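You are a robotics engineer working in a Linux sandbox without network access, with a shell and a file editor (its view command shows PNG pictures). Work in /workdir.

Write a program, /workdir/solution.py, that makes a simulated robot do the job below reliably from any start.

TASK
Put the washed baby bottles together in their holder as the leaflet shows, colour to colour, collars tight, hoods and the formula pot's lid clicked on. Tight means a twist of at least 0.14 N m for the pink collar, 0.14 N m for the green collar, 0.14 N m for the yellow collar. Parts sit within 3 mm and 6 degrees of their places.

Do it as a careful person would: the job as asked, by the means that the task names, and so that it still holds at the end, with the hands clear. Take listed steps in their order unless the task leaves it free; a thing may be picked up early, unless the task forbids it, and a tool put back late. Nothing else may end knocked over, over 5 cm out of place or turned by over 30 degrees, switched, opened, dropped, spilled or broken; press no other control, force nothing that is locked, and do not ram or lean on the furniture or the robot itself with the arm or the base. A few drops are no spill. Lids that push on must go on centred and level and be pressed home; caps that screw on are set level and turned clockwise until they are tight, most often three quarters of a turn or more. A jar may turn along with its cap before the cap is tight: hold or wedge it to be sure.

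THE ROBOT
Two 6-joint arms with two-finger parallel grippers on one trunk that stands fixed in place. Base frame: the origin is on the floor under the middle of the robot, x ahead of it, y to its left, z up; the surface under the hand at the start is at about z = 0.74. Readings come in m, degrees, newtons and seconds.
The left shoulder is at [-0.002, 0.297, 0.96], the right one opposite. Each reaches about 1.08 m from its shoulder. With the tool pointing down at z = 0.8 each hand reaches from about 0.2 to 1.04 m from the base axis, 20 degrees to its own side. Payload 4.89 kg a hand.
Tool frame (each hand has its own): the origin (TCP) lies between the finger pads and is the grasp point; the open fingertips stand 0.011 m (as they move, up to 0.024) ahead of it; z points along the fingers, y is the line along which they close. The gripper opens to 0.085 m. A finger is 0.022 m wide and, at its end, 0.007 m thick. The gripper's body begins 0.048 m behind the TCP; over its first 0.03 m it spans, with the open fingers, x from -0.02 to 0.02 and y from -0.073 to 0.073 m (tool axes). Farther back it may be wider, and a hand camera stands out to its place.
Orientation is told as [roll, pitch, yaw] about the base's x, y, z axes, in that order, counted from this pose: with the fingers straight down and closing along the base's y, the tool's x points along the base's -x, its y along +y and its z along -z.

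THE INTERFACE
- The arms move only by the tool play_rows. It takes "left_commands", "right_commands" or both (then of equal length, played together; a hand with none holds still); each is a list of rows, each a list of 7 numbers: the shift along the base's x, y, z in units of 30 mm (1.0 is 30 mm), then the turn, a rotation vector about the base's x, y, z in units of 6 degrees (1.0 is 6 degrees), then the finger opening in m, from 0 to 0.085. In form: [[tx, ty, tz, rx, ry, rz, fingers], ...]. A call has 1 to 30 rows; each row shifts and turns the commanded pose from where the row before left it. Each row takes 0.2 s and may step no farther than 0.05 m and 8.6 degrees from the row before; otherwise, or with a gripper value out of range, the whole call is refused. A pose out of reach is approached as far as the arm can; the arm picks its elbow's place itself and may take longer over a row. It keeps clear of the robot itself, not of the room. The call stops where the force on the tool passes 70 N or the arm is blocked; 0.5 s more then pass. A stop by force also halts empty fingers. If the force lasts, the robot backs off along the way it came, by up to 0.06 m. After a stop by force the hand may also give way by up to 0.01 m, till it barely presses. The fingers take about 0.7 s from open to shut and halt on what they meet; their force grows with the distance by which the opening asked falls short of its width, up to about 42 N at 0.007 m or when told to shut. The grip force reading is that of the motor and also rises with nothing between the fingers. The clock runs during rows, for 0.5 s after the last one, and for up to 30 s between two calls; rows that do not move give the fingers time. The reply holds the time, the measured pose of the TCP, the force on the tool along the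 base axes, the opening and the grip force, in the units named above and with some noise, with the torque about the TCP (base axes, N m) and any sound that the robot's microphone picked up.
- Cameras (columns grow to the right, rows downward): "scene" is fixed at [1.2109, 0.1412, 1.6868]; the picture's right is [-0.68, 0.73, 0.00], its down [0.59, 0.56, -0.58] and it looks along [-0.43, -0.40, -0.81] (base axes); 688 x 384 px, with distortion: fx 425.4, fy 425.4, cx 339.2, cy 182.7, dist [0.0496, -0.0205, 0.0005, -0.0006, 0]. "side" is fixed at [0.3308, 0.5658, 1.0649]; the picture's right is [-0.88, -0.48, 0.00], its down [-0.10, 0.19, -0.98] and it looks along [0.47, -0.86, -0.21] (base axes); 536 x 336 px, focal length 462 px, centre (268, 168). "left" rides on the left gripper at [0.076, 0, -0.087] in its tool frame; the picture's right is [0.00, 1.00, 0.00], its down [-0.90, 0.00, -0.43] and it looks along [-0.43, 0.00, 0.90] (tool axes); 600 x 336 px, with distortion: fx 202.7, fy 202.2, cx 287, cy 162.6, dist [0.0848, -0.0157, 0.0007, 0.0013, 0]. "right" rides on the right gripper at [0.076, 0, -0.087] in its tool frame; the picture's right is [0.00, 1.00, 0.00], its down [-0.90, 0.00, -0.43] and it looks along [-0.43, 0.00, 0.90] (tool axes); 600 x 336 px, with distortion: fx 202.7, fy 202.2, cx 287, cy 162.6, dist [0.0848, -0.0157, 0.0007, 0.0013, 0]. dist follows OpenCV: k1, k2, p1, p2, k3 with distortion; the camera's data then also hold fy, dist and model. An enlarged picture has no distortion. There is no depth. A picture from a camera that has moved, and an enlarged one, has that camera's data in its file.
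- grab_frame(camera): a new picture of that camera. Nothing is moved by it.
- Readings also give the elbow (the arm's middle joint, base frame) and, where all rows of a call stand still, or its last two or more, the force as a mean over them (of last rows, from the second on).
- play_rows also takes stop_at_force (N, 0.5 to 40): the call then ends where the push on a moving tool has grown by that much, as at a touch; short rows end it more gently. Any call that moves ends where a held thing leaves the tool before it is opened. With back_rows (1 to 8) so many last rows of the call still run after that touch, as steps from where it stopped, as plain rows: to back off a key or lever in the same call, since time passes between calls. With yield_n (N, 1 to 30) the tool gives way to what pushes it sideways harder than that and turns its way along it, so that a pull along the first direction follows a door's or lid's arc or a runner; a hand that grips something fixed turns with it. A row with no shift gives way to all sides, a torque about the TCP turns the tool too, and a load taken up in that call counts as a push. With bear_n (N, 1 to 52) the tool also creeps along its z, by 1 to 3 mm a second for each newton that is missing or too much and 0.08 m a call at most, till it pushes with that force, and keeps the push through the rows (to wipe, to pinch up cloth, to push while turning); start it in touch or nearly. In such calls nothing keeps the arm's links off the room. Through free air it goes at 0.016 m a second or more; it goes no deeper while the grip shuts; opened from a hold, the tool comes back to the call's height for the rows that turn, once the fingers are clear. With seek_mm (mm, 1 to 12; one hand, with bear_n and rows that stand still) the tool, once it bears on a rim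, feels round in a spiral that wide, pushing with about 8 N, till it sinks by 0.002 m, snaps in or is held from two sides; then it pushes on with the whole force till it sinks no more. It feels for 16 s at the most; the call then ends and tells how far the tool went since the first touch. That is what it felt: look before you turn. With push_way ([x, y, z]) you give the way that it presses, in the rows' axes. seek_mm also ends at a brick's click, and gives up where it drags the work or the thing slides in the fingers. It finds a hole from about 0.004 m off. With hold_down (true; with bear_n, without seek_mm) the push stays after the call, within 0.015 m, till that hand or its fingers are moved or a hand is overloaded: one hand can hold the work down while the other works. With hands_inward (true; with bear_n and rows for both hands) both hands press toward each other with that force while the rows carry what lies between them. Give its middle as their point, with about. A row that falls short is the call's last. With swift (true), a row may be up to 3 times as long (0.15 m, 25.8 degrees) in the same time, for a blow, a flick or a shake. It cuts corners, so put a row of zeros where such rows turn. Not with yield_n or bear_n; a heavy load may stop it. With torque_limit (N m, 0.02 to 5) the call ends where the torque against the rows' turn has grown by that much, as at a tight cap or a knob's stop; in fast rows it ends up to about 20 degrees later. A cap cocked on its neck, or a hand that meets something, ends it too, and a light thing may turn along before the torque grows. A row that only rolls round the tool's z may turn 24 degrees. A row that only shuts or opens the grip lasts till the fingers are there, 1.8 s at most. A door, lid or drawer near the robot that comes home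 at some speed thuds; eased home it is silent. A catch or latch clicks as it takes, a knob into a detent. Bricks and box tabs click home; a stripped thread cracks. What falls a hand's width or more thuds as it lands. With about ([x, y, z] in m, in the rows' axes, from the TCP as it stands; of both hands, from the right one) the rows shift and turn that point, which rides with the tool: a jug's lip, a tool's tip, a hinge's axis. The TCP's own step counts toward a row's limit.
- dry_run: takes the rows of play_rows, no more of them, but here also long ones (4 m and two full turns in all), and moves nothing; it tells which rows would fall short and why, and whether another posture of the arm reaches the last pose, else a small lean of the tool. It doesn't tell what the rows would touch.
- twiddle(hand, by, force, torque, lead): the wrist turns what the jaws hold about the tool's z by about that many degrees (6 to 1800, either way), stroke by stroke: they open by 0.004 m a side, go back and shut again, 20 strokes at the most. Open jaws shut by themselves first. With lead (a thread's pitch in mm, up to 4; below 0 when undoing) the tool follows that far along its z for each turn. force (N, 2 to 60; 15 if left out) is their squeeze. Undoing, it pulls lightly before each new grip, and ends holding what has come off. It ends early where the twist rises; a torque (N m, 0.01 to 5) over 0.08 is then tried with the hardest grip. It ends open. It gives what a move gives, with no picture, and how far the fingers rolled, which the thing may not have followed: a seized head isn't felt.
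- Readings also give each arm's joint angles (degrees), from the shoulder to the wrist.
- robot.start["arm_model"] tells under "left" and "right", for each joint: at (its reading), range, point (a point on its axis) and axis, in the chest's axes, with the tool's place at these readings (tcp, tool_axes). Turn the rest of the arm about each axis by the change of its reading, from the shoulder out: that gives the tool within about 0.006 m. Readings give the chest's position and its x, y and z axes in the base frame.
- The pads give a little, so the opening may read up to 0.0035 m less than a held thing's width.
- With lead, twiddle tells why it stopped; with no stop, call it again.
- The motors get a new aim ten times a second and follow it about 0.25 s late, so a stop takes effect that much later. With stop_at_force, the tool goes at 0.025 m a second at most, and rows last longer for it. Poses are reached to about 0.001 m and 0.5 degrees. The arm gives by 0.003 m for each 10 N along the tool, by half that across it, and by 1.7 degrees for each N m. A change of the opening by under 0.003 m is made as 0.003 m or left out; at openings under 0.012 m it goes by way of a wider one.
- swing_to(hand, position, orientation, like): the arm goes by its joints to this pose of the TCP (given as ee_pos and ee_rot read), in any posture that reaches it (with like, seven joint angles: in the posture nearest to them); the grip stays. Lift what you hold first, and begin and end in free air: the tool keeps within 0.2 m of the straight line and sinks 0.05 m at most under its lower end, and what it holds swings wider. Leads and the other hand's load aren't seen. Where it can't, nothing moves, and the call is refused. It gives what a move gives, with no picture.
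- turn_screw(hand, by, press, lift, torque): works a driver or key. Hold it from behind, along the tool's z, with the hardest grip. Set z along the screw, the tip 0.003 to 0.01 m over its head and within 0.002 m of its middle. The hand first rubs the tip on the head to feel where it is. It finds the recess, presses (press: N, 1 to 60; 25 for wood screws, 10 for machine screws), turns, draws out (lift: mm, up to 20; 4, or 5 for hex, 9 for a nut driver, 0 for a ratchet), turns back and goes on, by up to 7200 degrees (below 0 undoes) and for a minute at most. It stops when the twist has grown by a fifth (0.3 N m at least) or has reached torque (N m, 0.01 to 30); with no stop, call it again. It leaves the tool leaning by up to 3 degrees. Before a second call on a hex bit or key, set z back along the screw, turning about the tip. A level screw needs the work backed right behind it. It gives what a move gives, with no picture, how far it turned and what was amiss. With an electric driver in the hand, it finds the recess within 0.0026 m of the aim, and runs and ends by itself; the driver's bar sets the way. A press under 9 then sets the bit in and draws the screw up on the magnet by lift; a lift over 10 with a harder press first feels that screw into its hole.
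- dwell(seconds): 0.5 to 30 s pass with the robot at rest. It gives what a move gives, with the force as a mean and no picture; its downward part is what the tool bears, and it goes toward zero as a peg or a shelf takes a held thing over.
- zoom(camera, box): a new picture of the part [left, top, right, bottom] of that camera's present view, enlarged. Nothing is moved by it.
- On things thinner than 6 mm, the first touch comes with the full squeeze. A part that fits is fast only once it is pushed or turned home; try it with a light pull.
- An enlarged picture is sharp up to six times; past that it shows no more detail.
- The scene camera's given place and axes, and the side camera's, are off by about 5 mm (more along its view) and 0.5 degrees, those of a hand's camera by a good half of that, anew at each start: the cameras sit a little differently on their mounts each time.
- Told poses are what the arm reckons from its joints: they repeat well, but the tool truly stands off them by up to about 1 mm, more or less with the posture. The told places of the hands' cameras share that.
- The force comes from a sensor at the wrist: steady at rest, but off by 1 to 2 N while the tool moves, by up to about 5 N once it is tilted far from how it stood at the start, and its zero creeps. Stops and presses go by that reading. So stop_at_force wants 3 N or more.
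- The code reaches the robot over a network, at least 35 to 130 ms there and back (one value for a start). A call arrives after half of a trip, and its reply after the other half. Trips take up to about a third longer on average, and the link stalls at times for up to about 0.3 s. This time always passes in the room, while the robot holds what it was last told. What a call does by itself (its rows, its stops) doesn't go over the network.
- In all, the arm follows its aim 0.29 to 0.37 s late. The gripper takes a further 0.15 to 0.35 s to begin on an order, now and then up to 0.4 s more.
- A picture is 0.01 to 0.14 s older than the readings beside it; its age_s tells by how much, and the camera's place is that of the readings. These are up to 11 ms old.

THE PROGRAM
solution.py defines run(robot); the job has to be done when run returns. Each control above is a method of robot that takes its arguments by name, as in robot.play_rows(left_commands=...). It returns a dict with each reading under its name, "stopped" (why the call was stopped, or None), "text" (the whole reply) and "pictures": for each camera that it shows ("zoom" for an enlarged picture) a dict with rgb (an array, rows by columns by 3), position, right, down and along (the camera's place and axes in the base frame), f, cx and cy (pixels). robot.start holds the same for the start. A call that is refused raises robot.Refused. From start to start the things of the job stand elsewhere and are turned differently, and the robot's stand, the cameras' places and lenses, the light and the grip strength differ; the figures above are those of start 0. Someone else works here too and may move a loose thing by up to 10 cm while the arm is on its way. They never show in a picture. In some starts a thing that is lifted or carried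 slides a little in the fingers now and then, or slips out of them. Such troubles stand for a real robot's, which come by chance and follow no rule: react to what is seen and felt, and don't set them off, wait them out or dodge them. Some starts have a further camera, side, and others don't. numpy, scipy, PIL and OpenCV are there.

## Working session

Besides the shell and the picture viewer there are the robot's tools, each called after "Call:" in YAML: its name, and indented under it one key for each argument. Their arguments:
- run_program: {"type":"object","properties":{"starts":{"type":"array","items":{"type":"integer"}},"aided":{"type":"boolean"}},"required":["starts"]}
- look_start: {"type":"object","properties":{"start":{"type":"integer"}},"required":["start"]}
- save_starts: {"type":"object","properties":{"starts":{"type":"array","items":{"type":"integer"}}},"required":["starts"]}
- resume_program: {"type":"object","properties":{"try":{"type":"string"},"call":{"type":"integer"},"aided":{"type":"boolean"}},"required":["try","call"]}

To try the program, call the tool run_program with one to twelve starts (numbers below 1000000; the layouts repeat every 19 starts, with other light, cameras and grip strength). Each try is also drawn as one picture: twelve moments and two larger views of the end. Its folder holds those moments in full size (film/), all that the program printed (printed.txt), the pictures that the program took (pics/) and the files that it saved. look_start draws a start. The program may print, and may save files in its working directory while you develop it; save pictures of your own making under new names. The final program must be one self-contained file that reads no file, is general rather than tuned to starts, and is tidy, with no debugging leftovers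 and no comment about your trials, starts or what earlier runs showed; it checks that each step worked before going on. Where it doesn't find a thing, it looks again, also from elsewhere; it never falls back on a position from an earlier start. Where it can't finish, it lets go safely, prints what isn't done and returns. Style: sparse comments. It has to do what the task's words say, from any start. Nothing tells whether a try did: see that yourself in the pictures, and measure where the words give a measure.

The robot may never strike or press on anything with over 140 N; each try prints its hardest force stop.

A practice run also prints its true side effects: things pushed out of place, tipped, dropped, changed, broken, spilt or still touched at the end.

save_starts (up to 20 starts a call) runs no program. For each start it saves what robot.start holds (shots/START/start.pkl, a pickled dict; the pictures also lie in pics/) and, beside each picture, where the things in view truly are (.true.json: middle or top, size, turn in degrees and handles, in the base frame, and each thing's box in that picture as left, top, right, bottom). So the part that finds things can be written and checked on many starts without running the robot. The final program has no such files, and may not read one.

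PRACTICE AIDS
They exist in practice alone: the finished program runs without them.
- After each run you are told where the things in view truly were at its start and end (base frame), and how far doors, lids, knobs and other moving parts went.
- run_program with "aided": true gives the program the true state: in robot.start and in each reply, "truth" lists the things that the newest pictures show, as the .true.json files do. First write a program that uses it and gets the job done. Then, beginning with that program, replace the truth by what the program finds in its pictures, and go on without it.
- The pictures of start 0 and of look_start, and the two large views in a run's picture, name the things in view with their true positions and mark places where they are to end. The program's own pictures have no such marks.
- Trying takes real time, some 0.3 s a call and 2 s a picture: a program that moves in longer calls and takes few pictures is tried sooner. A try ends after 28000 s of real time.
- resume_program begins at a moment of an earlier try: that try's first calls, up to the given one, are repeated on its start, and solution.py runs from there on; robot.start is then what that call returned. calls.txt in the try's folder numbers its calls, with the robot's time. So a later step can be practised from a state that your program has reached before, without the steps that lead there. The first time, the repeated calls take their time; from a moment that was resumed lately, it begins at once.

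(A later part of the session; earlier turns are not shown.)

Call:
run_program:
  starts: [0,2,3,7,8,10,11,12,15,16,17,18]
  aided: true

```text
start 0: the program ran to its end; ended at 1653 s after 842 calls; force stops 3, the hardest at 79 N; side effects: none; picture: runs/030_start0/film.png
truly, at the start (base frame, m): pink baby bottle middle [0.821, -0.471, 0.795], turned 53.0 degrees; vent tube middle [0.738, 0.057, 0.751], turned -42.0 degrees; teat middle [0.703, -0.391, 0.759], turned 116.0 degrees; green baby bottle middle [0.824, -0.006, 0.795], turned 106.0 degrees; vent tube middle [0.909, -0.208, 0.751], turned -29.0 degrees; teat middle [0.639, -0.422, 0.759], turned 172.0 degrees; yellow baby bottle middle [0.995, 0.02, 0.795], turned 24.0 degrees; vent tube middle [0.705, -0.231, 0.751], turned -100.0 degrees; teat middle [0.608, -0.511, 0.759], turned -98.0 degrees; formula pot middle [0.732, -0.569, 0.771], turned 77.0 degrees; pink collar middle [0.595, -0.114, 0.75], turned -67.0 degrees; pink hood middle [0.574, -0.425, 0.763], turned -14.0 degrees; green collar middle [0.833, -0.574, 0.75], turned -80.0 degrees; green hood middle [0.583, -0.216, 0.763], turned 56.0 degrees; yellow collar middle [0.902, -0.399, 0.75], turned 63.0 degrees; yellow hood middle [0.681, -0.125, 0.763], turned -5.0 degrees
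truly, at the end (base frame, m): pink baby bottle middle [0.809, -0.131, 0.801], turned -31.0 degrees; vent tube middle [0.81, -0.131, 0.822], turned -35.0 degrees; teat middle [0.808, -0.212, 0.878], turned 51.0 degrees; green baby bottle middle [0.808, -0.211, 0.801], turned 18.0 degrees; vent tube middle [0.807, -0.291, 0.822], turned 146.0 degrees; teat middle [0.807, -0.291, 0.878], turned 103.0 degrees; yellow baby bottle middle [0.807, -0.291, 0.801], turned -45.0 degrees; vent tube middle [0.808, -0.212, 0.822], turned 118.0 degrees; teat middle [0.809, -0.131, 0.878], turned 168.0 degrees; formula pot middle [0.806, -0.372, 0.777], turned -52.0 degrees; pink collar middle [0.809, -0.131, 0.855], turned 129.0 degrees; pink hood middle [0.809, -0.131, 0.88], turned 14.0 degrees; green collar middle [0.808, -0.211, 0.855], turned 61.0 degrees; green hood middle [0.808, -0.211, 0.88], turned 50.0 degrees; yellow collar middle [0.807, -0.291, 0.855], turned -84.0 degrees; yellow hood middle [0.807, -0.291, 0.88], turned -17.0 degrees
At the pink well: the part does not go into its place.
At the pink well: the part does not go into its place.
At the pink well: the part does not go into its place.
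At the pink well: the part does not go into its place.
At the pink well: the part does not go into its place.
not done: [] set()

start 2: the program ran to its end; ended at 1161 s after 567 calls; force stops 0; side effects: none; picture: runs/030_start2/film.png
truly, at the start (base frame, m): pink baby bottle middle [0.756, -0.502, 0.795], turned -150.0 degrees; vent tube middle [0.922, 0.02, 0.751], turned -176.0 degrees; teat middle [0.647, -0.187, 0.759], turned -30.0 degrees; green baby bottle middle [0.513, 0.111, 0.795], turned 143.0 degrees; vent tube middle [0.618, 0.068, 0.751], turned 31.0 degrees; teat middle [0.593, -0.247, 0.759], turned -119.0 degrees; yellow baby bottle middle [0.628, -0.042, 0.795], turned -95.0 degrees; vent tube middle [0.568, -0.107, 0.751], turned 87.0 degrees; teat middle [0.66, -0.457, 0.759], turned -117.0 degrees; formula pot middle [0.591, -0.584, 0.771], turned 169.0 degrees; pink collar middle [0.453, -0.083, 0.75], turned 12.0 degrees; pink hood middle [0.736, -0.428, 0.763], turned 4.0 degrees; green collar middle [0.579, -0.336, 0.75], turned -165.0 degrees; green hood middle [0.862, -0.119, 0.763], turned -89.0 degrees; yellow collar middle [0.667, -0.311, 0.75], turned -171.0 degrees; yellow hood middle [0.773, 0.11, 0.763], turned 27.0 degrees
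truly, at the end (base frame, m): pink baby bottle middle [0.757, -0.084, 0.801], turned -113.0 degrees; vent tube middle [0.758, -0.244, 0.822], turned -51.0 degrees; teat middle [0.82, -0.221, 0.75], turned -102.0 degrees; green baby bottle middle [0.758, -0.165, 0.801], turned 114.0 degrees; vent tube middle [0.757, -0.084, 0.822], turned 24.0 degrees; teat middle [0.898, -0.029, 0.75], turned 174.0 degrees; yellow baby bottle middle [0.758, -0.245, 0.801], turned -112.0 degrees; vent tube middle [0.758, -0.166, 0.822], turned 5.0 degrees; teat middle [0.528, -0.153, 0.75], turned 86.0 degrees; formula pot middle [0.758, -0.324, 0.777], turned -135.0 degrees; pink collar middle [0.5, -0.04, 0.75], turned 13.0 degrees; pink hood middle [0.736, -0.428, 0.763], turned 4.0 degrees; green collar middle [0.579, -0.336, 0.75], turned -165.0 degrees; green hood middle [0.619, -0.079, 0.763], turned -84.0 degrees; yellow collar middle [0.667, -0.311, 0.75], turned -171.0 degrees; yellow hood middle [0.773, 0.11, 0.763], turned 27.0 degrees
At the yellow well: the fingers did not close on the part.
At the yellow well: the fingers did not close on the part.
At the yellow well: the fingers did not close on the part.
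At the yellow well: the part does not go into its place.
At the pink well: there is no way to take the part.
At the pink well: the part did not stay in its place.
At the pink well: the part is hemmed in.
not done: [('teat', 'pink'), ('teat', 'green'), ('teat', 'yellow'), ('collar', 'pink'), ('collar', 'green'), ('collar', 'yellow'), ('hood', 'pink'), ('hood', 'green'), ('hood', 'yellow')] set()

start 3: the program ran to its end; ended at 1405 s after 695 calls; force stops 0; side effects: none; picture: runs/030_start3/film.png
truly, at the start (base frame, m): pink baby bottle middle [0.747, -0.424, 0.795], turned -162.0 degrees; vent tube middle [0.681, 0.171, 0.759], turned -54.0 degrees; teat middle [0.637, -0.123, 0.759], turned -98.0 degrees; green baby bottle middle [0.709, 0.059, 0.795], turned -38.0 degrees; vent tube middle [0.908, 0.077, 0.751], turned 0.0 degrees; teat middle [0.851, -0.153, 0.759], turned -92.0 degrees; yellow baby bottle middle [0.463, 0.069, 0.795], turned 14.0 degrees; vent tube middle [0.508, -0.138, 0.751], turned 53.0 degrees; teat middle [0.643, -0.5, 0.759], turned 164.0 degrees; formula pot middle [0.722, -0.541, 0.771], turned 15.0 degrees; pink collar middle [0.859, -0.218, 0.75], turned -97.0 degrees; pink hood middle [0.848, -0.441, 0.763], turned 39.0 degrees; green collar middle [0.532, -0.43, 0.75], turned -1.0 degrees; green hood middle [0.659, -0.272, 0.763], turned -72.0 degrees; yellow collar middle [0.602, -0.352, 0.75], turned 122.0 degrees; yellow hood middle [0.554, 0.049, 0.763], turned 59.0 degrees
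truly, at the end (base frame, m): pink baby bottle middle [0.759, -0.083, 0.801], turned 87.0 degrees; vent tube middle [0.758, -0.163, 0.822], turned 46.0 degrees; teat middle [0.758, -0.082, 0.878], turned 111.0 degrees; green baby bottle middle [0.758, -0.163, 0.801], turned 159.0 degrees; vent tube middle [0.756, -0.242, 0.822], turned -59.0 degrees; teat middle [0.758, -0.163, 0.878], turned 116.0 degrees; yellow baby bottle middle [0.756, -0.243, 0.801], turned -24.0 degrees; vent tube middle [0.758, -0.082, 0.822], turned -89.0 degrees; teat middle [0.757, -0.242, 0.878], turned -115.0 degrees; formula pot middle [0.757, -0.323, 0.777], turned 34.0 degrees; pink collar middle [0.759, -0.083, 0.855], turned -71.0 degrees; pink hood middle [0.759, -0.083, 0.88], turned 68.0 degrees; green collar middle [0.758, -0.163, 0.855], turned -77.0 degrees; green hood middle [0.758, -0.163, 0.88], turned -61.0 degrees; yellow collar middle [0.602, -0.352, 0.75], turned 122.0 degrees; yellow hood middle [0.554, 0.049, 0.763], turned 59.0 degrees
At the green well: the part slipped out of the fingers.
At the yellow well: the part does not go into its place.
At the yellow well: the part is nowhere to be seen.
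At the yellow well: the part is nowhere to be seen.
At the yellow well: the part is nowhere to be seen.
At the yellow well: the part is nowhere to be seen.
At the yellow well: the part is nowhere to be seen.
not done: [('tube', 'yellow'), ('teat', 'yellow'), ('collar', 'yellow'), ('hood', 'yellow')] set()

start 7: the program ran to its end; ended at 1303 s after 708 calls; force stops 0; side effects: none; picture: runs/030_start7/film.png
truly, at the start (base frame, m): pink baby bottle middle [0.636, -0.482, 0.795], turned -94.0 degrees; vent tube middle [1.078, 0.076, 0.751], turned 179.0 degrees; teat middle [0.628, -0.04, 0.759], turned 126.0 degrees; green baby bottle middle [0.882, 0.162, 0.795], turned -20.0 degrees; vent tube middle [0.925, 0.065, 0.751], turned 152.0 degrees; teat middle [0.697, -0.023, 0.759], turned 38.0 degrees; yellow baby bottle middle [0.795, -0.082, 0.795], turned -43.0 degrees; vent tube middle [0.824, 0.079, 0.751], turned -24.0 degrees; teat middle [0.936, -0.357, 0.759], turned 88.0 degrees; formula pot middle [0.672, -0.297, 0.771], turned 24.0 degrees; pink collar middle [0.631, 0.122, 0.75], turned -122.0 degrees; pink hood middle [1.008, -0.208, 0.763], turned 70.0 degrees; green collar middle [0.853, -0.389, 0.75], turned 102.0 degrees; green hood middle [1.002, -0.061, 0.763], turned -120.0 degrees; yellow collar middle [0.763, -0.491, 0.75], turned 71.0 degrees; yellow hood middle [0.714, 0.181, 0.763], turned 142.0 degrees
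truly, at the end (base frame, m): pink baby bottle middle [0.904, -0.037, 0.801], turned 128.0 degrees; vent tube middle [1.078, 0.076, 0.751], turned 179.0 degrees; teat middle [0.903, -0.037, 0.878], turned -70.0 degrees; green baby bottle middle [0.903, -0.118, 0.801], turned -24.0 degrees; vent tube middle [0.902, -0.118, 0.822], turned -167.0 degrees; teat middle [0.902, -0.118, 0.878], turned 51.0 degrees; yellow baby bottle middle [0.903, -0.197, 0.801], turned -49.0 degrees; vent tube middle [0.903, -0.037, 0.822], turned -141.0 degrees; teat middle [0.936, -0.357, 0.759], turned 88.0 degrees; formula pot middle [0.904, -0.277, 0.777], turned 32.0 degrees; pink collar middle [0.904, -0.037, 0.855], turned -130.0 degrees; pink hood middle [0.904, -0.037, 0.88], turned 85.0 degrees; green collar middle [0.903, -0.118, 0.859], turned -145.0 degrees; green hood middle [0.903, -0.118, 0.885], turned -113.0 degrees; yellow collar middle [0.763, -0.491, 0.75], turned 71.0 degrees; yellow hood middle [0.714, 0.181, 0.763], turned 142.0 degrees
At the yellow well: there is no way to take the part.
At the yellow well: there is no way to take the part.
At the yellow well: there is no way to take the part.
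At the yellow well: there is no way to take the part.
At the yellow well: there is no way to take the part.
At the yellow well: there is no way to take the part.
At the yellow well: there is no way to take the part.
At the green well: a pose is out of reach.
not done: [('tube', 'yellow'), ('teat', 'yellow'), ('collar', 'yellow'), ('hood', 'yellow')] set()

start 8: the program ran to its end; ended at 1258 s after 621 calls; force stops 0; side effects: none; picture: runs/030_start8/film.png
truly, at the start (base frame, m): pink baby bottle middle [0.617, -0.274, 0.795], turned 156.0 degrees; vent tube middle [0.536, 0.15, 0.751], turned -91.0 degrees; teat middle [0.799, 0.082, 0.759], turned 149.0 degrees; green baby bottle middle [0.644, 0.071, 0.795], turned 153.0 degrees; vent tube middle [0.975, 0.121, 0.751], turned 44.0 degrees; teat middle [0.72, 0.121, 0.759], turned 166.0 degrees; yellow baby bottle middle [0.495, -0.008, 0.795], turned -72.0 degrees; vent tube middle [0.718, 0.212, 0.751], turned 130.0 degrees; teat middle [0.473, -0.412, 0.759], turned -63.0 degrees; formula pot middle [0.531, -0.329, 0.771], turned -138.0 degrees; pink collar middle [0.657, -0.061, 0.75], turned -108.0 degrees; pink hood middle [0.694, -0.427, 0.763], turned 127.0 degrees; green collar middle [0.939, -0.492, 0.75], turned 147.0 degrees; green hood middle [0.642, -0.174, 0.763], turned -153.0 degrees; yellow collar middle [0.85, -0.17, 0.75], turned 53.0 degrees; yellow hood middle [0.48, 0.082, 0.763], turned 79.0 degrees
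truly, at the end (base frame, m): pink baby bottle middle [0.756, -0.035, 0.801], turned 91.0 degrees; vent tube middle [0.756, -0.035, 0.822], turned -53.0 degrees; teat middle [0.756, -0.035, 0.878], turned -6.0 degrees; green baby bottle middle [0.755, -0.115, 0.801], turned -23.0 degrees; vent tube middle [0.755, -0.195, 0.822], turned 105.0 degrees; teat middle [0.755, -0.115, 0.878], turned 32.0 degrees; yellow baby bottle middle [0.755, -0.195, 0.801], turned 150.0 degrees; vent tube middle [0.755, -0.115, 0.822], turned 77.0 degrees; teat middle [0.755, -0.195, 0.878], turned -151.0 degrees; formula pot middle [0.755, -0.275, 0.777], turned -130.0 degrees; pink collar middle [0.756, -0.035, 0.855], turned 32.0 degrees; pink hood middle [0.756, -0.035, 0.88], turned 161.0 degrees; green collar middle [0.755, -0.115, 0.855], turned -89.0 degrees; green hood middle [0.755, -0.115, 0.88], turned -150.0 degrees; yellow collar middle [0.755, -0.195, 0.855], turned 100.0 degrees; yellow hood middle [0.755, -0.195, 0.88], turned 49.0 degrees
not done: [] set()

start 10: the program ran to its end; ended at 1668 s after 751 calls; force stops 1, the hardest at 75 N; side effects: none; picture: runs/030_start10/film.png
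truly, at the start (base frame, m): pink baby bottle middle [0.527, -0.159, 0.795], turned 54.0 degrees; vent tube middle [0.692, -0.042, 0.751], turned 174.0 degrees; teat middle [0.634, 0.0, 0.759], turned -68.0 degrees; green baby bottle middle [0.777, -0.127, 0.795], turned -73.0 degrees; vent tube middle [0.538, 0.126, 0.76], turned 5.0 degrees; teat middle [0.783, -0.262, 0.759], turned -178.0 degrees; yellow baby bottle middle [0.558, -0.037, 0.795], turned -121.0 degrees; vent tube middle [0.75, 0.105, 0.751], turned -129.0 degrees; teat middle [0.478, -0.539, 0.759], turned 159.0 degrees; formula pot middle [0.636, -0.475, 0.771], turned -107.0 degrees; pink collar middle [0.54, -0.256, 0.75], turned -135.0 degrees; pink hood middle [0.6, -0.591, 0.763], turned 12.0 degrees; green collar middle [0.51, -0.377, 0.75], turned 12.0 degrees; green hood middle [0.788, -0.382, 0.763], turned 96.0 degrees; yellow collar middle [0.674, -0.558, 0.75], turned 153.0 degrees; yellow hood middle [0.411, -0.069, 0.763], turned 3.0 degrees
truly, at the end (base frame, m): pink baby bottle middle [0.655, -0.134, 0.801], turned -76.0 degrees; teat middle [0.655, -0.134, 0.878], turned 79.0 degrees; green baby bottle middle [0.655, -0.215, 0.801], turned 125.0 degrees; teat middle [0.655, -0.214, 0.878], turned 41.0 degrees; yellow baby bottle middle [0.654, -0.295, 0.801], turned -144.0 degrees; vent tube middle [0.75, 0.105, 0.751], turned -129.0 degrees; teat middle [0.681, -0.063, 0.75], turned -142.0 degrees; formula pot middle [0.654, -0.374, 0.777], turned -91.0 degrees; pink collar middle [0.655, -0.134, 0.855], turned -65.0 degrees; pink hood middle [0.655, -0.134, 0.88], turned 53.0 degrees; green collar middle [0.655, -0.215, 0.855], turned 103.0 degrees; green hood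 middle [0.655, -0.215, 0.88], turned 77.0 degrees; yellow collar middle [0.674, -0.558, 0.75], turned 153.0 degrees; yellow hood middle [0.411, -0.069, 0.763], turned 3.0 degrees; formula pot lid middle [0.654, -0.374, 0.806], turned -73.0 degrees; blue cartridge middle [0.518, 0.32, 0.776], turned -65.0 degrees
At the green well: the part cannot be located.
At the green well: the part cannot be located.
At the yellow well: the part cannot be located.
At the yellow well: the part cannot be located.
At the yellow well: the part cannot be located.
At the yellow well: the part cannot be located.
At the yellow well: the part cannot be located.
At the yellow well: the part cannot be located.
At the yellow well: the part cannot be located.
At the green well: the part does not go into its place.
At the green well: the part does not go into its place.
At the green well: the part cannot be located.
not done: [('tube', 'yellow'), ('teat', 'yellow'), ('collar', 'yellow'), ('hood', 'yellow')] set()

start 11: the program ran to its end; ended at 1218 s after 604 calls; force stops 0; side effects: none; picture: runs/030_start11/film.png
truly, at the start (base frame, m): pink baby bottle middle [0.75, -0.47, 0.795], turned 134.0 degrees; vent tube middle [0.644, 0.226, 0.751], turned -2.0 degrees; teat middle [0.793, 0.081, 0.759], turned -13.0 degrees; green baby bottle middle [0.619, 0.115, 0.795], turned 12.0 degrees; vent tube middle [0.711, 0.029, 0.751], turned 10.0 degrees; teat middle [0.907, -0.105, 0.759], turned 158.0 degrees; yellow baby bottle middle [0.624, -0.062, 0.795], turned -170.0 degrees; vent tube middle [0.883, 0.155, 0.751], turned 169.0 degrees; teat middle [0.673, -0.556, 0.759], turned 35.0 degrees; formula pot middle [0.894, -0.304, 0.771], turned 9.0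 degrees; pink collar middle [0.704, -0.116, 0.75], turned 166.0 degrees; pink hood middle [0.539, -0.185, 0.763], turned 150.0 degrees; green collar middle [0.652, -0.456, 0.75], turned -1.0 degrees; green hood middle [0.598, -0.337, 0.763], turned -179.0 degrees; yellow collar middle [0.886, -0.398, 0.75], turned -171.0 degrees; yellow hood middle [0.626, 0.015, 0.763], turned -14.0 degrees
truly, at the end (base frame, m): pink baby bottle middle [0.805, -0.034, 0.801], turned -121.0 degrees; vent tube middle [0.805, -0.034, 0.822], turned -106.0 degrees; teat middle [0.805, -0.034, 0.878], turned -153.0 degrees; green baby bottle middle [0.806, -0.114, 0.801], turned -91.0 degrees; vent tube middle [0.806, -0.114, 0.822], turned 77.0 degrees; teat middle [0.806, -0.114, 0.878], turned 58.0 degrees; yellow baby bottle middle [0.804, -0.195, 0.801], turned 177.0 degrees; vent tube middle [0.66, -0.203, 0.751], turned -77.0 degrees; teat middle [0.673, -0.556, 0.759], turned 35.0 degrees; formula pot middle [0.805, -0.275, 0.777], turned -8.0 degrees; pink collar middle [0.805, -0.034, 0.855], turned -55.0 degrees; pink hood middle [0.805, -0.034, 0.88], turned 154.0 degrees; green collar middle [0.806, -0.114, 0.855], turned 117.0 degrees; green hood middle [0.806, -0.114, 0.88], turned -161.0 degrees; yellow collar middle [0.886, -0.398, 0.75], turned -171.0 degrees; yellow hood middle [0.626, 0.015, 0.763], turned -14.0 degrees
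At the pink well: the part slipped out of the fingers.
At the green well: the part slipped out of the fingers.
At the yellow well: the part is not in the fingers.
At the yellow well: the part is not in the fingers.
At the yellow well: the part is not in the fingers.
At the yellow well: the part cannot be located.
At the yellow well: the part cannot be located.
At the yellow well: the part cannot be located.
not done: [('tube', 'yellow'), ('teat', 'yellow'), ('collar', 'yellow'), ('hood', 'yellow')] set()

start 12: the program ran to its end; ended at 1331 s after 693 calls; force stops 0; side effects: none; picture: runs/030_start12/film.png
truly, at the start (base frame, m): pink baby bottle middle [0.601, -0.484, 0.795], turned -135.0 degrees; vent tube middle [0.774, -0.095, 0.751], turned -58.0 degrees; teat middle [0.547, -0.291, 0.759], turned -10.0 degrees; green baby bottle middle [0.56, -0.117, 0.795], turned -121.0 degrees; vent tube middle [0.77, 0.229, 0.751], turned -68.0 degrees; teat middle [0.536, -0.025, 0.759], turned 123.0 degrees; yellow baby bottle middle [0.657, 0.097, 0.795], turned 78.0 degrees; vent tube middle [0.492, -0.124, 0.751], turned -17.0 degrees; teat middle [0.844, -0.424, 0.759], turned -38.0 degrees; formula pot middle [0.735, -0.525, 0.771], turned 77.0 degrees; pink collar middle [0.353, 0.072, 0.75], turned 3.0 degrees; pink hood middle [0.707, -0.435, 0.763], turned 94.0 degrees; green collar middle [0.577, -0.367, 0.75], turned 76.0 degrees; green hood middle [0.577, 0.142, 0.763], turned 126.0 degrees; yellow collar middle [0.498, -0.372, 0.75], turned -159.0 degrees; yellow hood middle [0.434, -0.042, 0.763], turned -50.0 degrees
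truly, at the end (base frame, m): pink baby bottle middle [0.659, -0.033, 0.801], turned 153.0 degrees; vent tube middle [0.657, -0.194, 0.822], turned 114.0 degrees; teat middle [0.659, -0.034, 0.878], turned -103.0 degrees; green baby bottle middle [0.658, -0.113, 0.801], turned 114.0 degrees; vent tube middle [0.658, -0.113, 0.822], turned 151.0 degrees; teat middle [0.658, -0.113, 0.878], turned -4.0 degrees; yellow baby bottle middle [0.657, -0.193, 0.801], turned -68.0 degrees; vent tube middle [0.659, -0.034, 0.822], turned -94.0 degrees; teat middle [0.657, -0.194, 0.878], turned -147.0 degrees; formula pot middle [0.656, -0.274, 0.777], turned 125.0 degrees; pink collar middle [0.659, -0.033, 0.855], turned 71.0 degrees; pink hood middle [0.659, -0.033, 0.88], turned 126.0 degrees; green collar middle [0.658, -0.113, 0.855], turned 49.0 degrees; green hood middle [0.658, -0.113, 0.88], turned 103.0 degrees; yellow collar middle [0.657, -0.193, 0.855], turned 160.0 degrees; yellow hood middle [0.657, -0.193, 0.88], turned -69.0 degrees
At the pink well: the part does not go into its place.
At the green well: the part does not go into its place.
not done: [] set()

start 15: the program crashed; ended at 673 s after 427 calls; force stops 0; side effects: feed rack tipped; picture: runs/030_start15/film.png
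truly, at the start (base frame, m): pink baby bottle middle [0.484, -0.31, 0.795], turned 73.0 degrees; vent tube middle [0.777, 0.134, 0.751], turned 110.0 degrees; teat middle [0.415, -0.125, 0.759], turned -20.0 degrees; green baby bottle middle [0.679, 0.027, 0.795], turned -137.0 degrees; vent tube middle [0.465, 0.11, 0.751], turned -144.0 degrees; teat middle [0.748, -0.34, 0.759], turned 0.0 degrees; yellow baby bottle middle [0.763, -0.111, 0.795], turned -116.0 degrees; vent tube middle [0.552, -0.124, 0.751], turned -128.0 degrees; teat middle [0.719, -0.562, 0.759], turned 49.0 degrees; formula pot middle [0.607, -0.468, 0.771], turned 106.0 degrees; pink collar middle [0.485, 0.023, 0.75], turned -109.0 degrees; pink hood middle [0.78, -0.485, 0.763], turned 15.0 degrees; green collar middle [0.517, -0.436, 0.75], turned 77.0 degrees; green hood middle [0.764, -0.244, 0.763], turned -99.0 degrees; yellow collar middle [0.557, -0.235, 0.75], turned 101.0 degrees; yellow hood middle [0.59, 0.08, 0.763], turned 82.0 degrees
truly, at the end (base frame, m): pink baby bottle middle [0.616, -0.094, 0.777], turned 85.0 degrees; vent tube middle [0.777, 0.134, 0.751], turned 110.0 degrees; teat middle [0.514, -0.117, 0.75], turned -111.0 degrees; green baby bottle middle [0.602, -0.171, 0.778], turned -84.0 degrees; vent tube middle [0.465, 0.11, 0.751], turned -144.0 degrees; teat middle [0.748, -0.34, 0.759], turned 0.0 degrees; yellow baby bottle middle [0.586, -0.245, 0.784], turned -104.0 degrees; vent tube middle [0.574, -0.089, 0.762], turned 57.0 degrees; teat middle [0.719, -0.562, 0.759], turned 49.0 degrees; formula pot middle [0.607, -0.468, 0.771], turned 106.0 degrees; pink collar middle [0.485, 0.023, 0.75], turned -109.0 degrees; pink hood middle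 [0.78, -0.485, 0.763], turned 15.0 degrees; green collar middle [0.517, -0.436, 0.75], turned 77.0 degrees; green hood middle [0.764, -0.244, 0.763], turned -99.0 degrees; yellow collar middle [0.557, -0.235, 0.75], turned 101.0 degrees; yellow hood middle [0.59, 0.08, 0.763], turned 82.0 degrees
 None.
At the green well: the right arm did not get there: None.
At the green well: the right arm did not get there: None.
At the green well: the right arm did not get there: None.
At the green well: the right arm did not get there: None.
At the yellow well: the right arm did not get there: None.
At the yellow well: the right arm did not get there: None.
At the yellow well: the right arm did not get there: None.
At the yellow well: the right arm did not get there: None.
At the yellow well: the right arm did not get there: None.
At the yellow well: the right arm did not get there: None.
At the yellow well: the right arm did not get there: None.
At the pink well: the part does not go into its place.
At the pink well: the part is not where it was.
At the pink well: the part does not go into its place.
At the pink well: there is no free way for the arm.
At the pink well: the right arm did not get there: None.
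At the pink well: there is no free way for the arm.
At the pink well: there is no free way for the arm.
At the pink well: the right arm did not get there: None.
At the pink well: the right arm did not get there: None.
At the purple well: the right arm did not get there: None.
At the purple well: the right arm did not get there: None.
At the purple well: the right arm did not get there: None.
At the purple well: the right arm did not get there: None.
At the purple well: the right arm did not get there: None.
At the purple well: the right arm did not get there: None.
At the purple well: the right arm did not get there: None.
Traceback (most recent call last):
  File "solution.py", line 1541, in run
    _run(_Spy(robot))
    ~~~~^^^^^^^^^^^^^
  File "solution.py", line 1486, in run
    job.travel(job.right, PARKED['right'])
    ~~~~~~~~~~^^^^^^^^^^^^^^^^^^^^^^^^^^^^
  File "solution.py", line 1141, in travel
    arm.follow(self.planner.route(arm.hand, T, min(widest, 0.085), arm.load()), opening)
    ~~~~~~~~~~^^^^^^^^^^^^^^^^^^^^^^^^^^^^^^^^^^^^^^^^^^^^^^^^^^^^^^^^^^^^^^^^^^^^^^^^^^
  File "solution.py", line 1074, in follow
    self.go(poses, opening)
    ~~~~~~~^^^^^^^^^^^^^^^^
  File "solution.py", line 1061, in go
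    raise Trouble(f'the {self.hand} arm did not get there: {stopped}')
<run_path>.Trouble: the right arm did not get there: None

start 16: the program ran to its end; ended at 1242 s after 621 calls; force stops 0; side effects: none; picture: runs/030_start16/film.png
truly, at the start (base frame, m): pink baby bottle middle [0.718, -0.663, 0.795], turned 173.0 degrees; vent tube middle [0.817, -0.01, 0.751], turned -11.0 degrees; teat middle [0.437, 0.069, 0.759], turned 16.0 degrees; green baby bottle middle [0.581, 0.018, 0.795], turned 13.0 degrees; vent tube middle [0.536, -0.133, 0.751], turned -168.0 degrees; teat middle [0.736, -0.453, 0.759], turned 91.0 degrees; yellow baby bottle middle [0.616, -0.057, 0.795], turned 89.0 degrees; vent tube middle [0.763, -0.261, 0.751], turned 55.0 degrees; teat middle [0.467, -0.593, 0.759], turned 11.0 degrees; formula pot middle [0.765, -0.367, 0.771], turned 118.0 degrees; pink collar middle [0.547, -0.365, 0.75], turned 147.0 degrees; pink hood middle [0.713, -0.521, 0.763], turned -179.0 degrees; green collar middle [0.576, -0.544, 0.75], turned -170.0 degrees; green hood middle [0.504, -0.484, 0.763], turned -88.0 degrees; yellow collar middle [0.585, -0.665, 0.75], turned 147.0 degrees; yellow hood middle [0.483, -0.252, 0.763], turned -159.0 degrees
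truly, at the end (base frame, m): pink baby bottle middle [0.654, -0.185, 0.801], turned 102.0 degrees; vent tube middle [0.653, -0.344, 0.822], turned 134.0 degrees; teat middle [0.654, -0.185, 0.878], turned -121.0 degrees; green baby bottle middle [0.653, -0.264, 0.801], turned -111.0 degrees; vent tube middle [0.654, -0.185, 0.822], turned 47.0 degrees; teat middle [0.653, -0.344, 0.878], turned 9.0 degrees; yellow baby bottle middle [0.653, -0.344, 0.801], turned -44.0 degrees; vent tube middle [0.654, -0.264, 0.822], turned 162.0 degrees; teat middle [0.654, -0.264, 0.878], turned -42.0 degrees; formula pot middle [0.652, -0.424, 0.777], turned 116.0 degrees; pink collar middle [0.654, -0.185, 0.855], turned -23.0 degrees; pink hood middle [0.654, -0.185, 0.88], turned -147.0 degrees; green collar middle [0.653, -0.264, 0.855], turned -41.0 degrees; green hood middle [0.653, -0.264, 0.88], turned -65.0 degrees; yellow collar middle [0.653, -0.344, 0.855], turned 84.0 degrees; yellow hood middle [0.653, -0.344, 0.88], turned -88.0 degrees
At the yellow well: the fingers did not close on the part.
At the yellow well: the part slipped out of the fingers.
At the yellow well: the part does not go into its place.
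not done: [] set()

start 17: the program ran to its end; ended at 1241 s after 627 calls; force stops 0; side effects: none; picture: runs/030_start17/film.png
truly, at the start (base frame, m): pink baby bottle middle [0.591, -0.5, 0.795], turned 121.0 degrees; vent tube middle [0.519, 0.005, 0.751], turned 94.0 degrees; teat middle [0.574, -0.063, 0.759], turned -60.0 degrees; green baby bottle middle [0.759, 0.23, 0.795], turned -81.0 degrees; vent tube middle [0.513, 0.149, 0.751], turned 156.0 degrees; teat middle [0.451, -0.205, 0.759], turned 103.0 degrees; yellow baby bottle middle [0.641, 0.077, 0.795], turned -68.0 degrees; vent tube middle [0.731, 0.152, 0.786], turned -166.0 degrees; teat middle [0.715, -0.524, 0.759], turned 153.0 degrees; formula pot middle [0.439, -0.442, 0.771], turned -173.0 degrees; pink collar middle [0.655, 0.167, 0.75], turned 68.0 degrees; pink hood middle [0.469, -0.541, 0.763], turned -110.0 degrees; green collar middle [0.507, -0.31, 0.75], turned -169.0 degrees; green hood middle [0.76, -0.153, 0.763], turned -145.0 degrees; yellow collar middle [0.777, -0.241, 0.75], turned -93.0 degrees; yellow hood middle [0.893, 0.101, 0.763], turned -177.0 degrees
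truly, at the end (base frame, m): pink baby bottle middle [0.659, -0.033, 0.801], turned 61.0 degrees; vent tube middle [0.658, -0.113, 0.822], turned -71.0 degrees; teat middle [0.658, -0.113, 0.878], turned 125.0 degrees; green baby bottle middle [0.658, -0.113, 0.801], turned 100.0 degrees; vent tube middle [0.658, -0.193, 0.822], turned 127.0 degrees; teat middle [0.659, -0.033, 0.878], turned 13.0 degrees; yellow baby bottle middle [0.657, -0.193, 0.801], turned 157.0 degrees; formula pot middle [0.656, -0.273, 0.777], turned -68.0 degrees; pink collar middle [0.659, -0.033, 0.855], turned -22.0 degrees; pink hood middle [0.659, -0.033, 0.88], turned -52.0 degrees; green collar middle [0.658, -0.113, 0.855], turned 73.0 degrees; green hood middle [0.658, -0.113, 0.88], turned -152.0 degrees; yellow collar middle [0.657, -0.193, 0.855], turned -34.0 degrees; yellow hood middle [0.657, -0.193, 0.88], turned 165.0 degrees; formula pot lid middle [0.656, -0.273, 0.806], turned -50.0 degrees; blue cartridge middle [0.518, 0.42, 0.776], turned -65.0 degrees
not done: [] set()

start 18: the program ran to its end; ended at 1024 s after 519 calls; force stops 0; side effects: none; picture: runs/030_start18/film.png
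truly, at the start (base frame, m): pink baby bottle middle [0.658, -0.184, 0.795], turned -179.0 degrees; vent tube middle [0.756, 0.008, 0.751], turned -9.0 degrees; teat middle [0.645, -0.078, 0.759], turned 33.0 degrees; green baby bottle middle [0.564, 0.046, 0.795], turned -153.0 degrees; vent tube middle [0.567, -0.159, 0.751], turned 178.0 degrees; teat middle [0.878, -0.306, 0.759], turned -75.0 degrees; yellow baby bottle middle [0.56, -0.045, 0.795], turned -92.0 degrees; vent tube middle [0.791, 0.131, 0.751], turned -98.0 degrees; teat middle [0.693, -0.438, 0.759], turned -2.0 degrees; formula pot middle [0.833, -0.487, 0.771], turned 77.0 degrees; pink collar middle [0.654, -0.257, 0.75], turned -117.0 degrees; pink hood middle [0.6, -0.395, 0.763], turned 101.0 degrees; green collar middle [0.527, -0.31, 0.75], turned -158.0 degrees; green hood middle [0.501, -0.178, 0.763], turned 158.0 degrees; yellow collar middle [0.869, -0.243, 0.75], turned 93.0 degrees; yellow hood middle [0.871, -0.143, 0.763], turned 53.0 degrees
truly, at the end (base frame, m): pink baby bottle middle [0.756, -0.085, 0.801], turned 58.0 degrees; vent tube middle [0.756, -0.245, 0.822], turned -138.0 degrees; teat middle [0.756, -0.165, 0.878], turned -82.0 degrees; green baby bottle middle [0.755, -0.165, 0.801], turned 80.0 degrees; vent tube middle [0.756, -0.085, 0.822], turned 27.0 degrees; teat middle [0.756, -0.245, 0.878], turned 170.0 degrees; yellow baby bottle middle [0.756, -0.245, 0.801], turned 125.0 degrees; vent tube middle [0.756, -0.165, 0.822], turned 94.0 degrees; teat middle [0.756, -0.085, 0.878], turned -108.0 degrees; formula pot middle [0.756, -0.326, 0.777], turned -42.0 degrees; pink collar middle [0.756, -0.085, 0.855], turned 38.0 degrees; pink hood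 middle [0.756, -0.085, 0.88], turned 132.0 degrees; green collar middle [0.755, -0.165, 0.855], turned -29.0 degrees; green hood middle [0.755, -0.165, 0.88], turned 158.0 degrees; yellow collar middle [0.756, -0.245, 0.855], turned 167.0 degrees; yellow hood middle [0.756, -0.245, 0.88], turned 46.0 degrees
not done: [] set()
```

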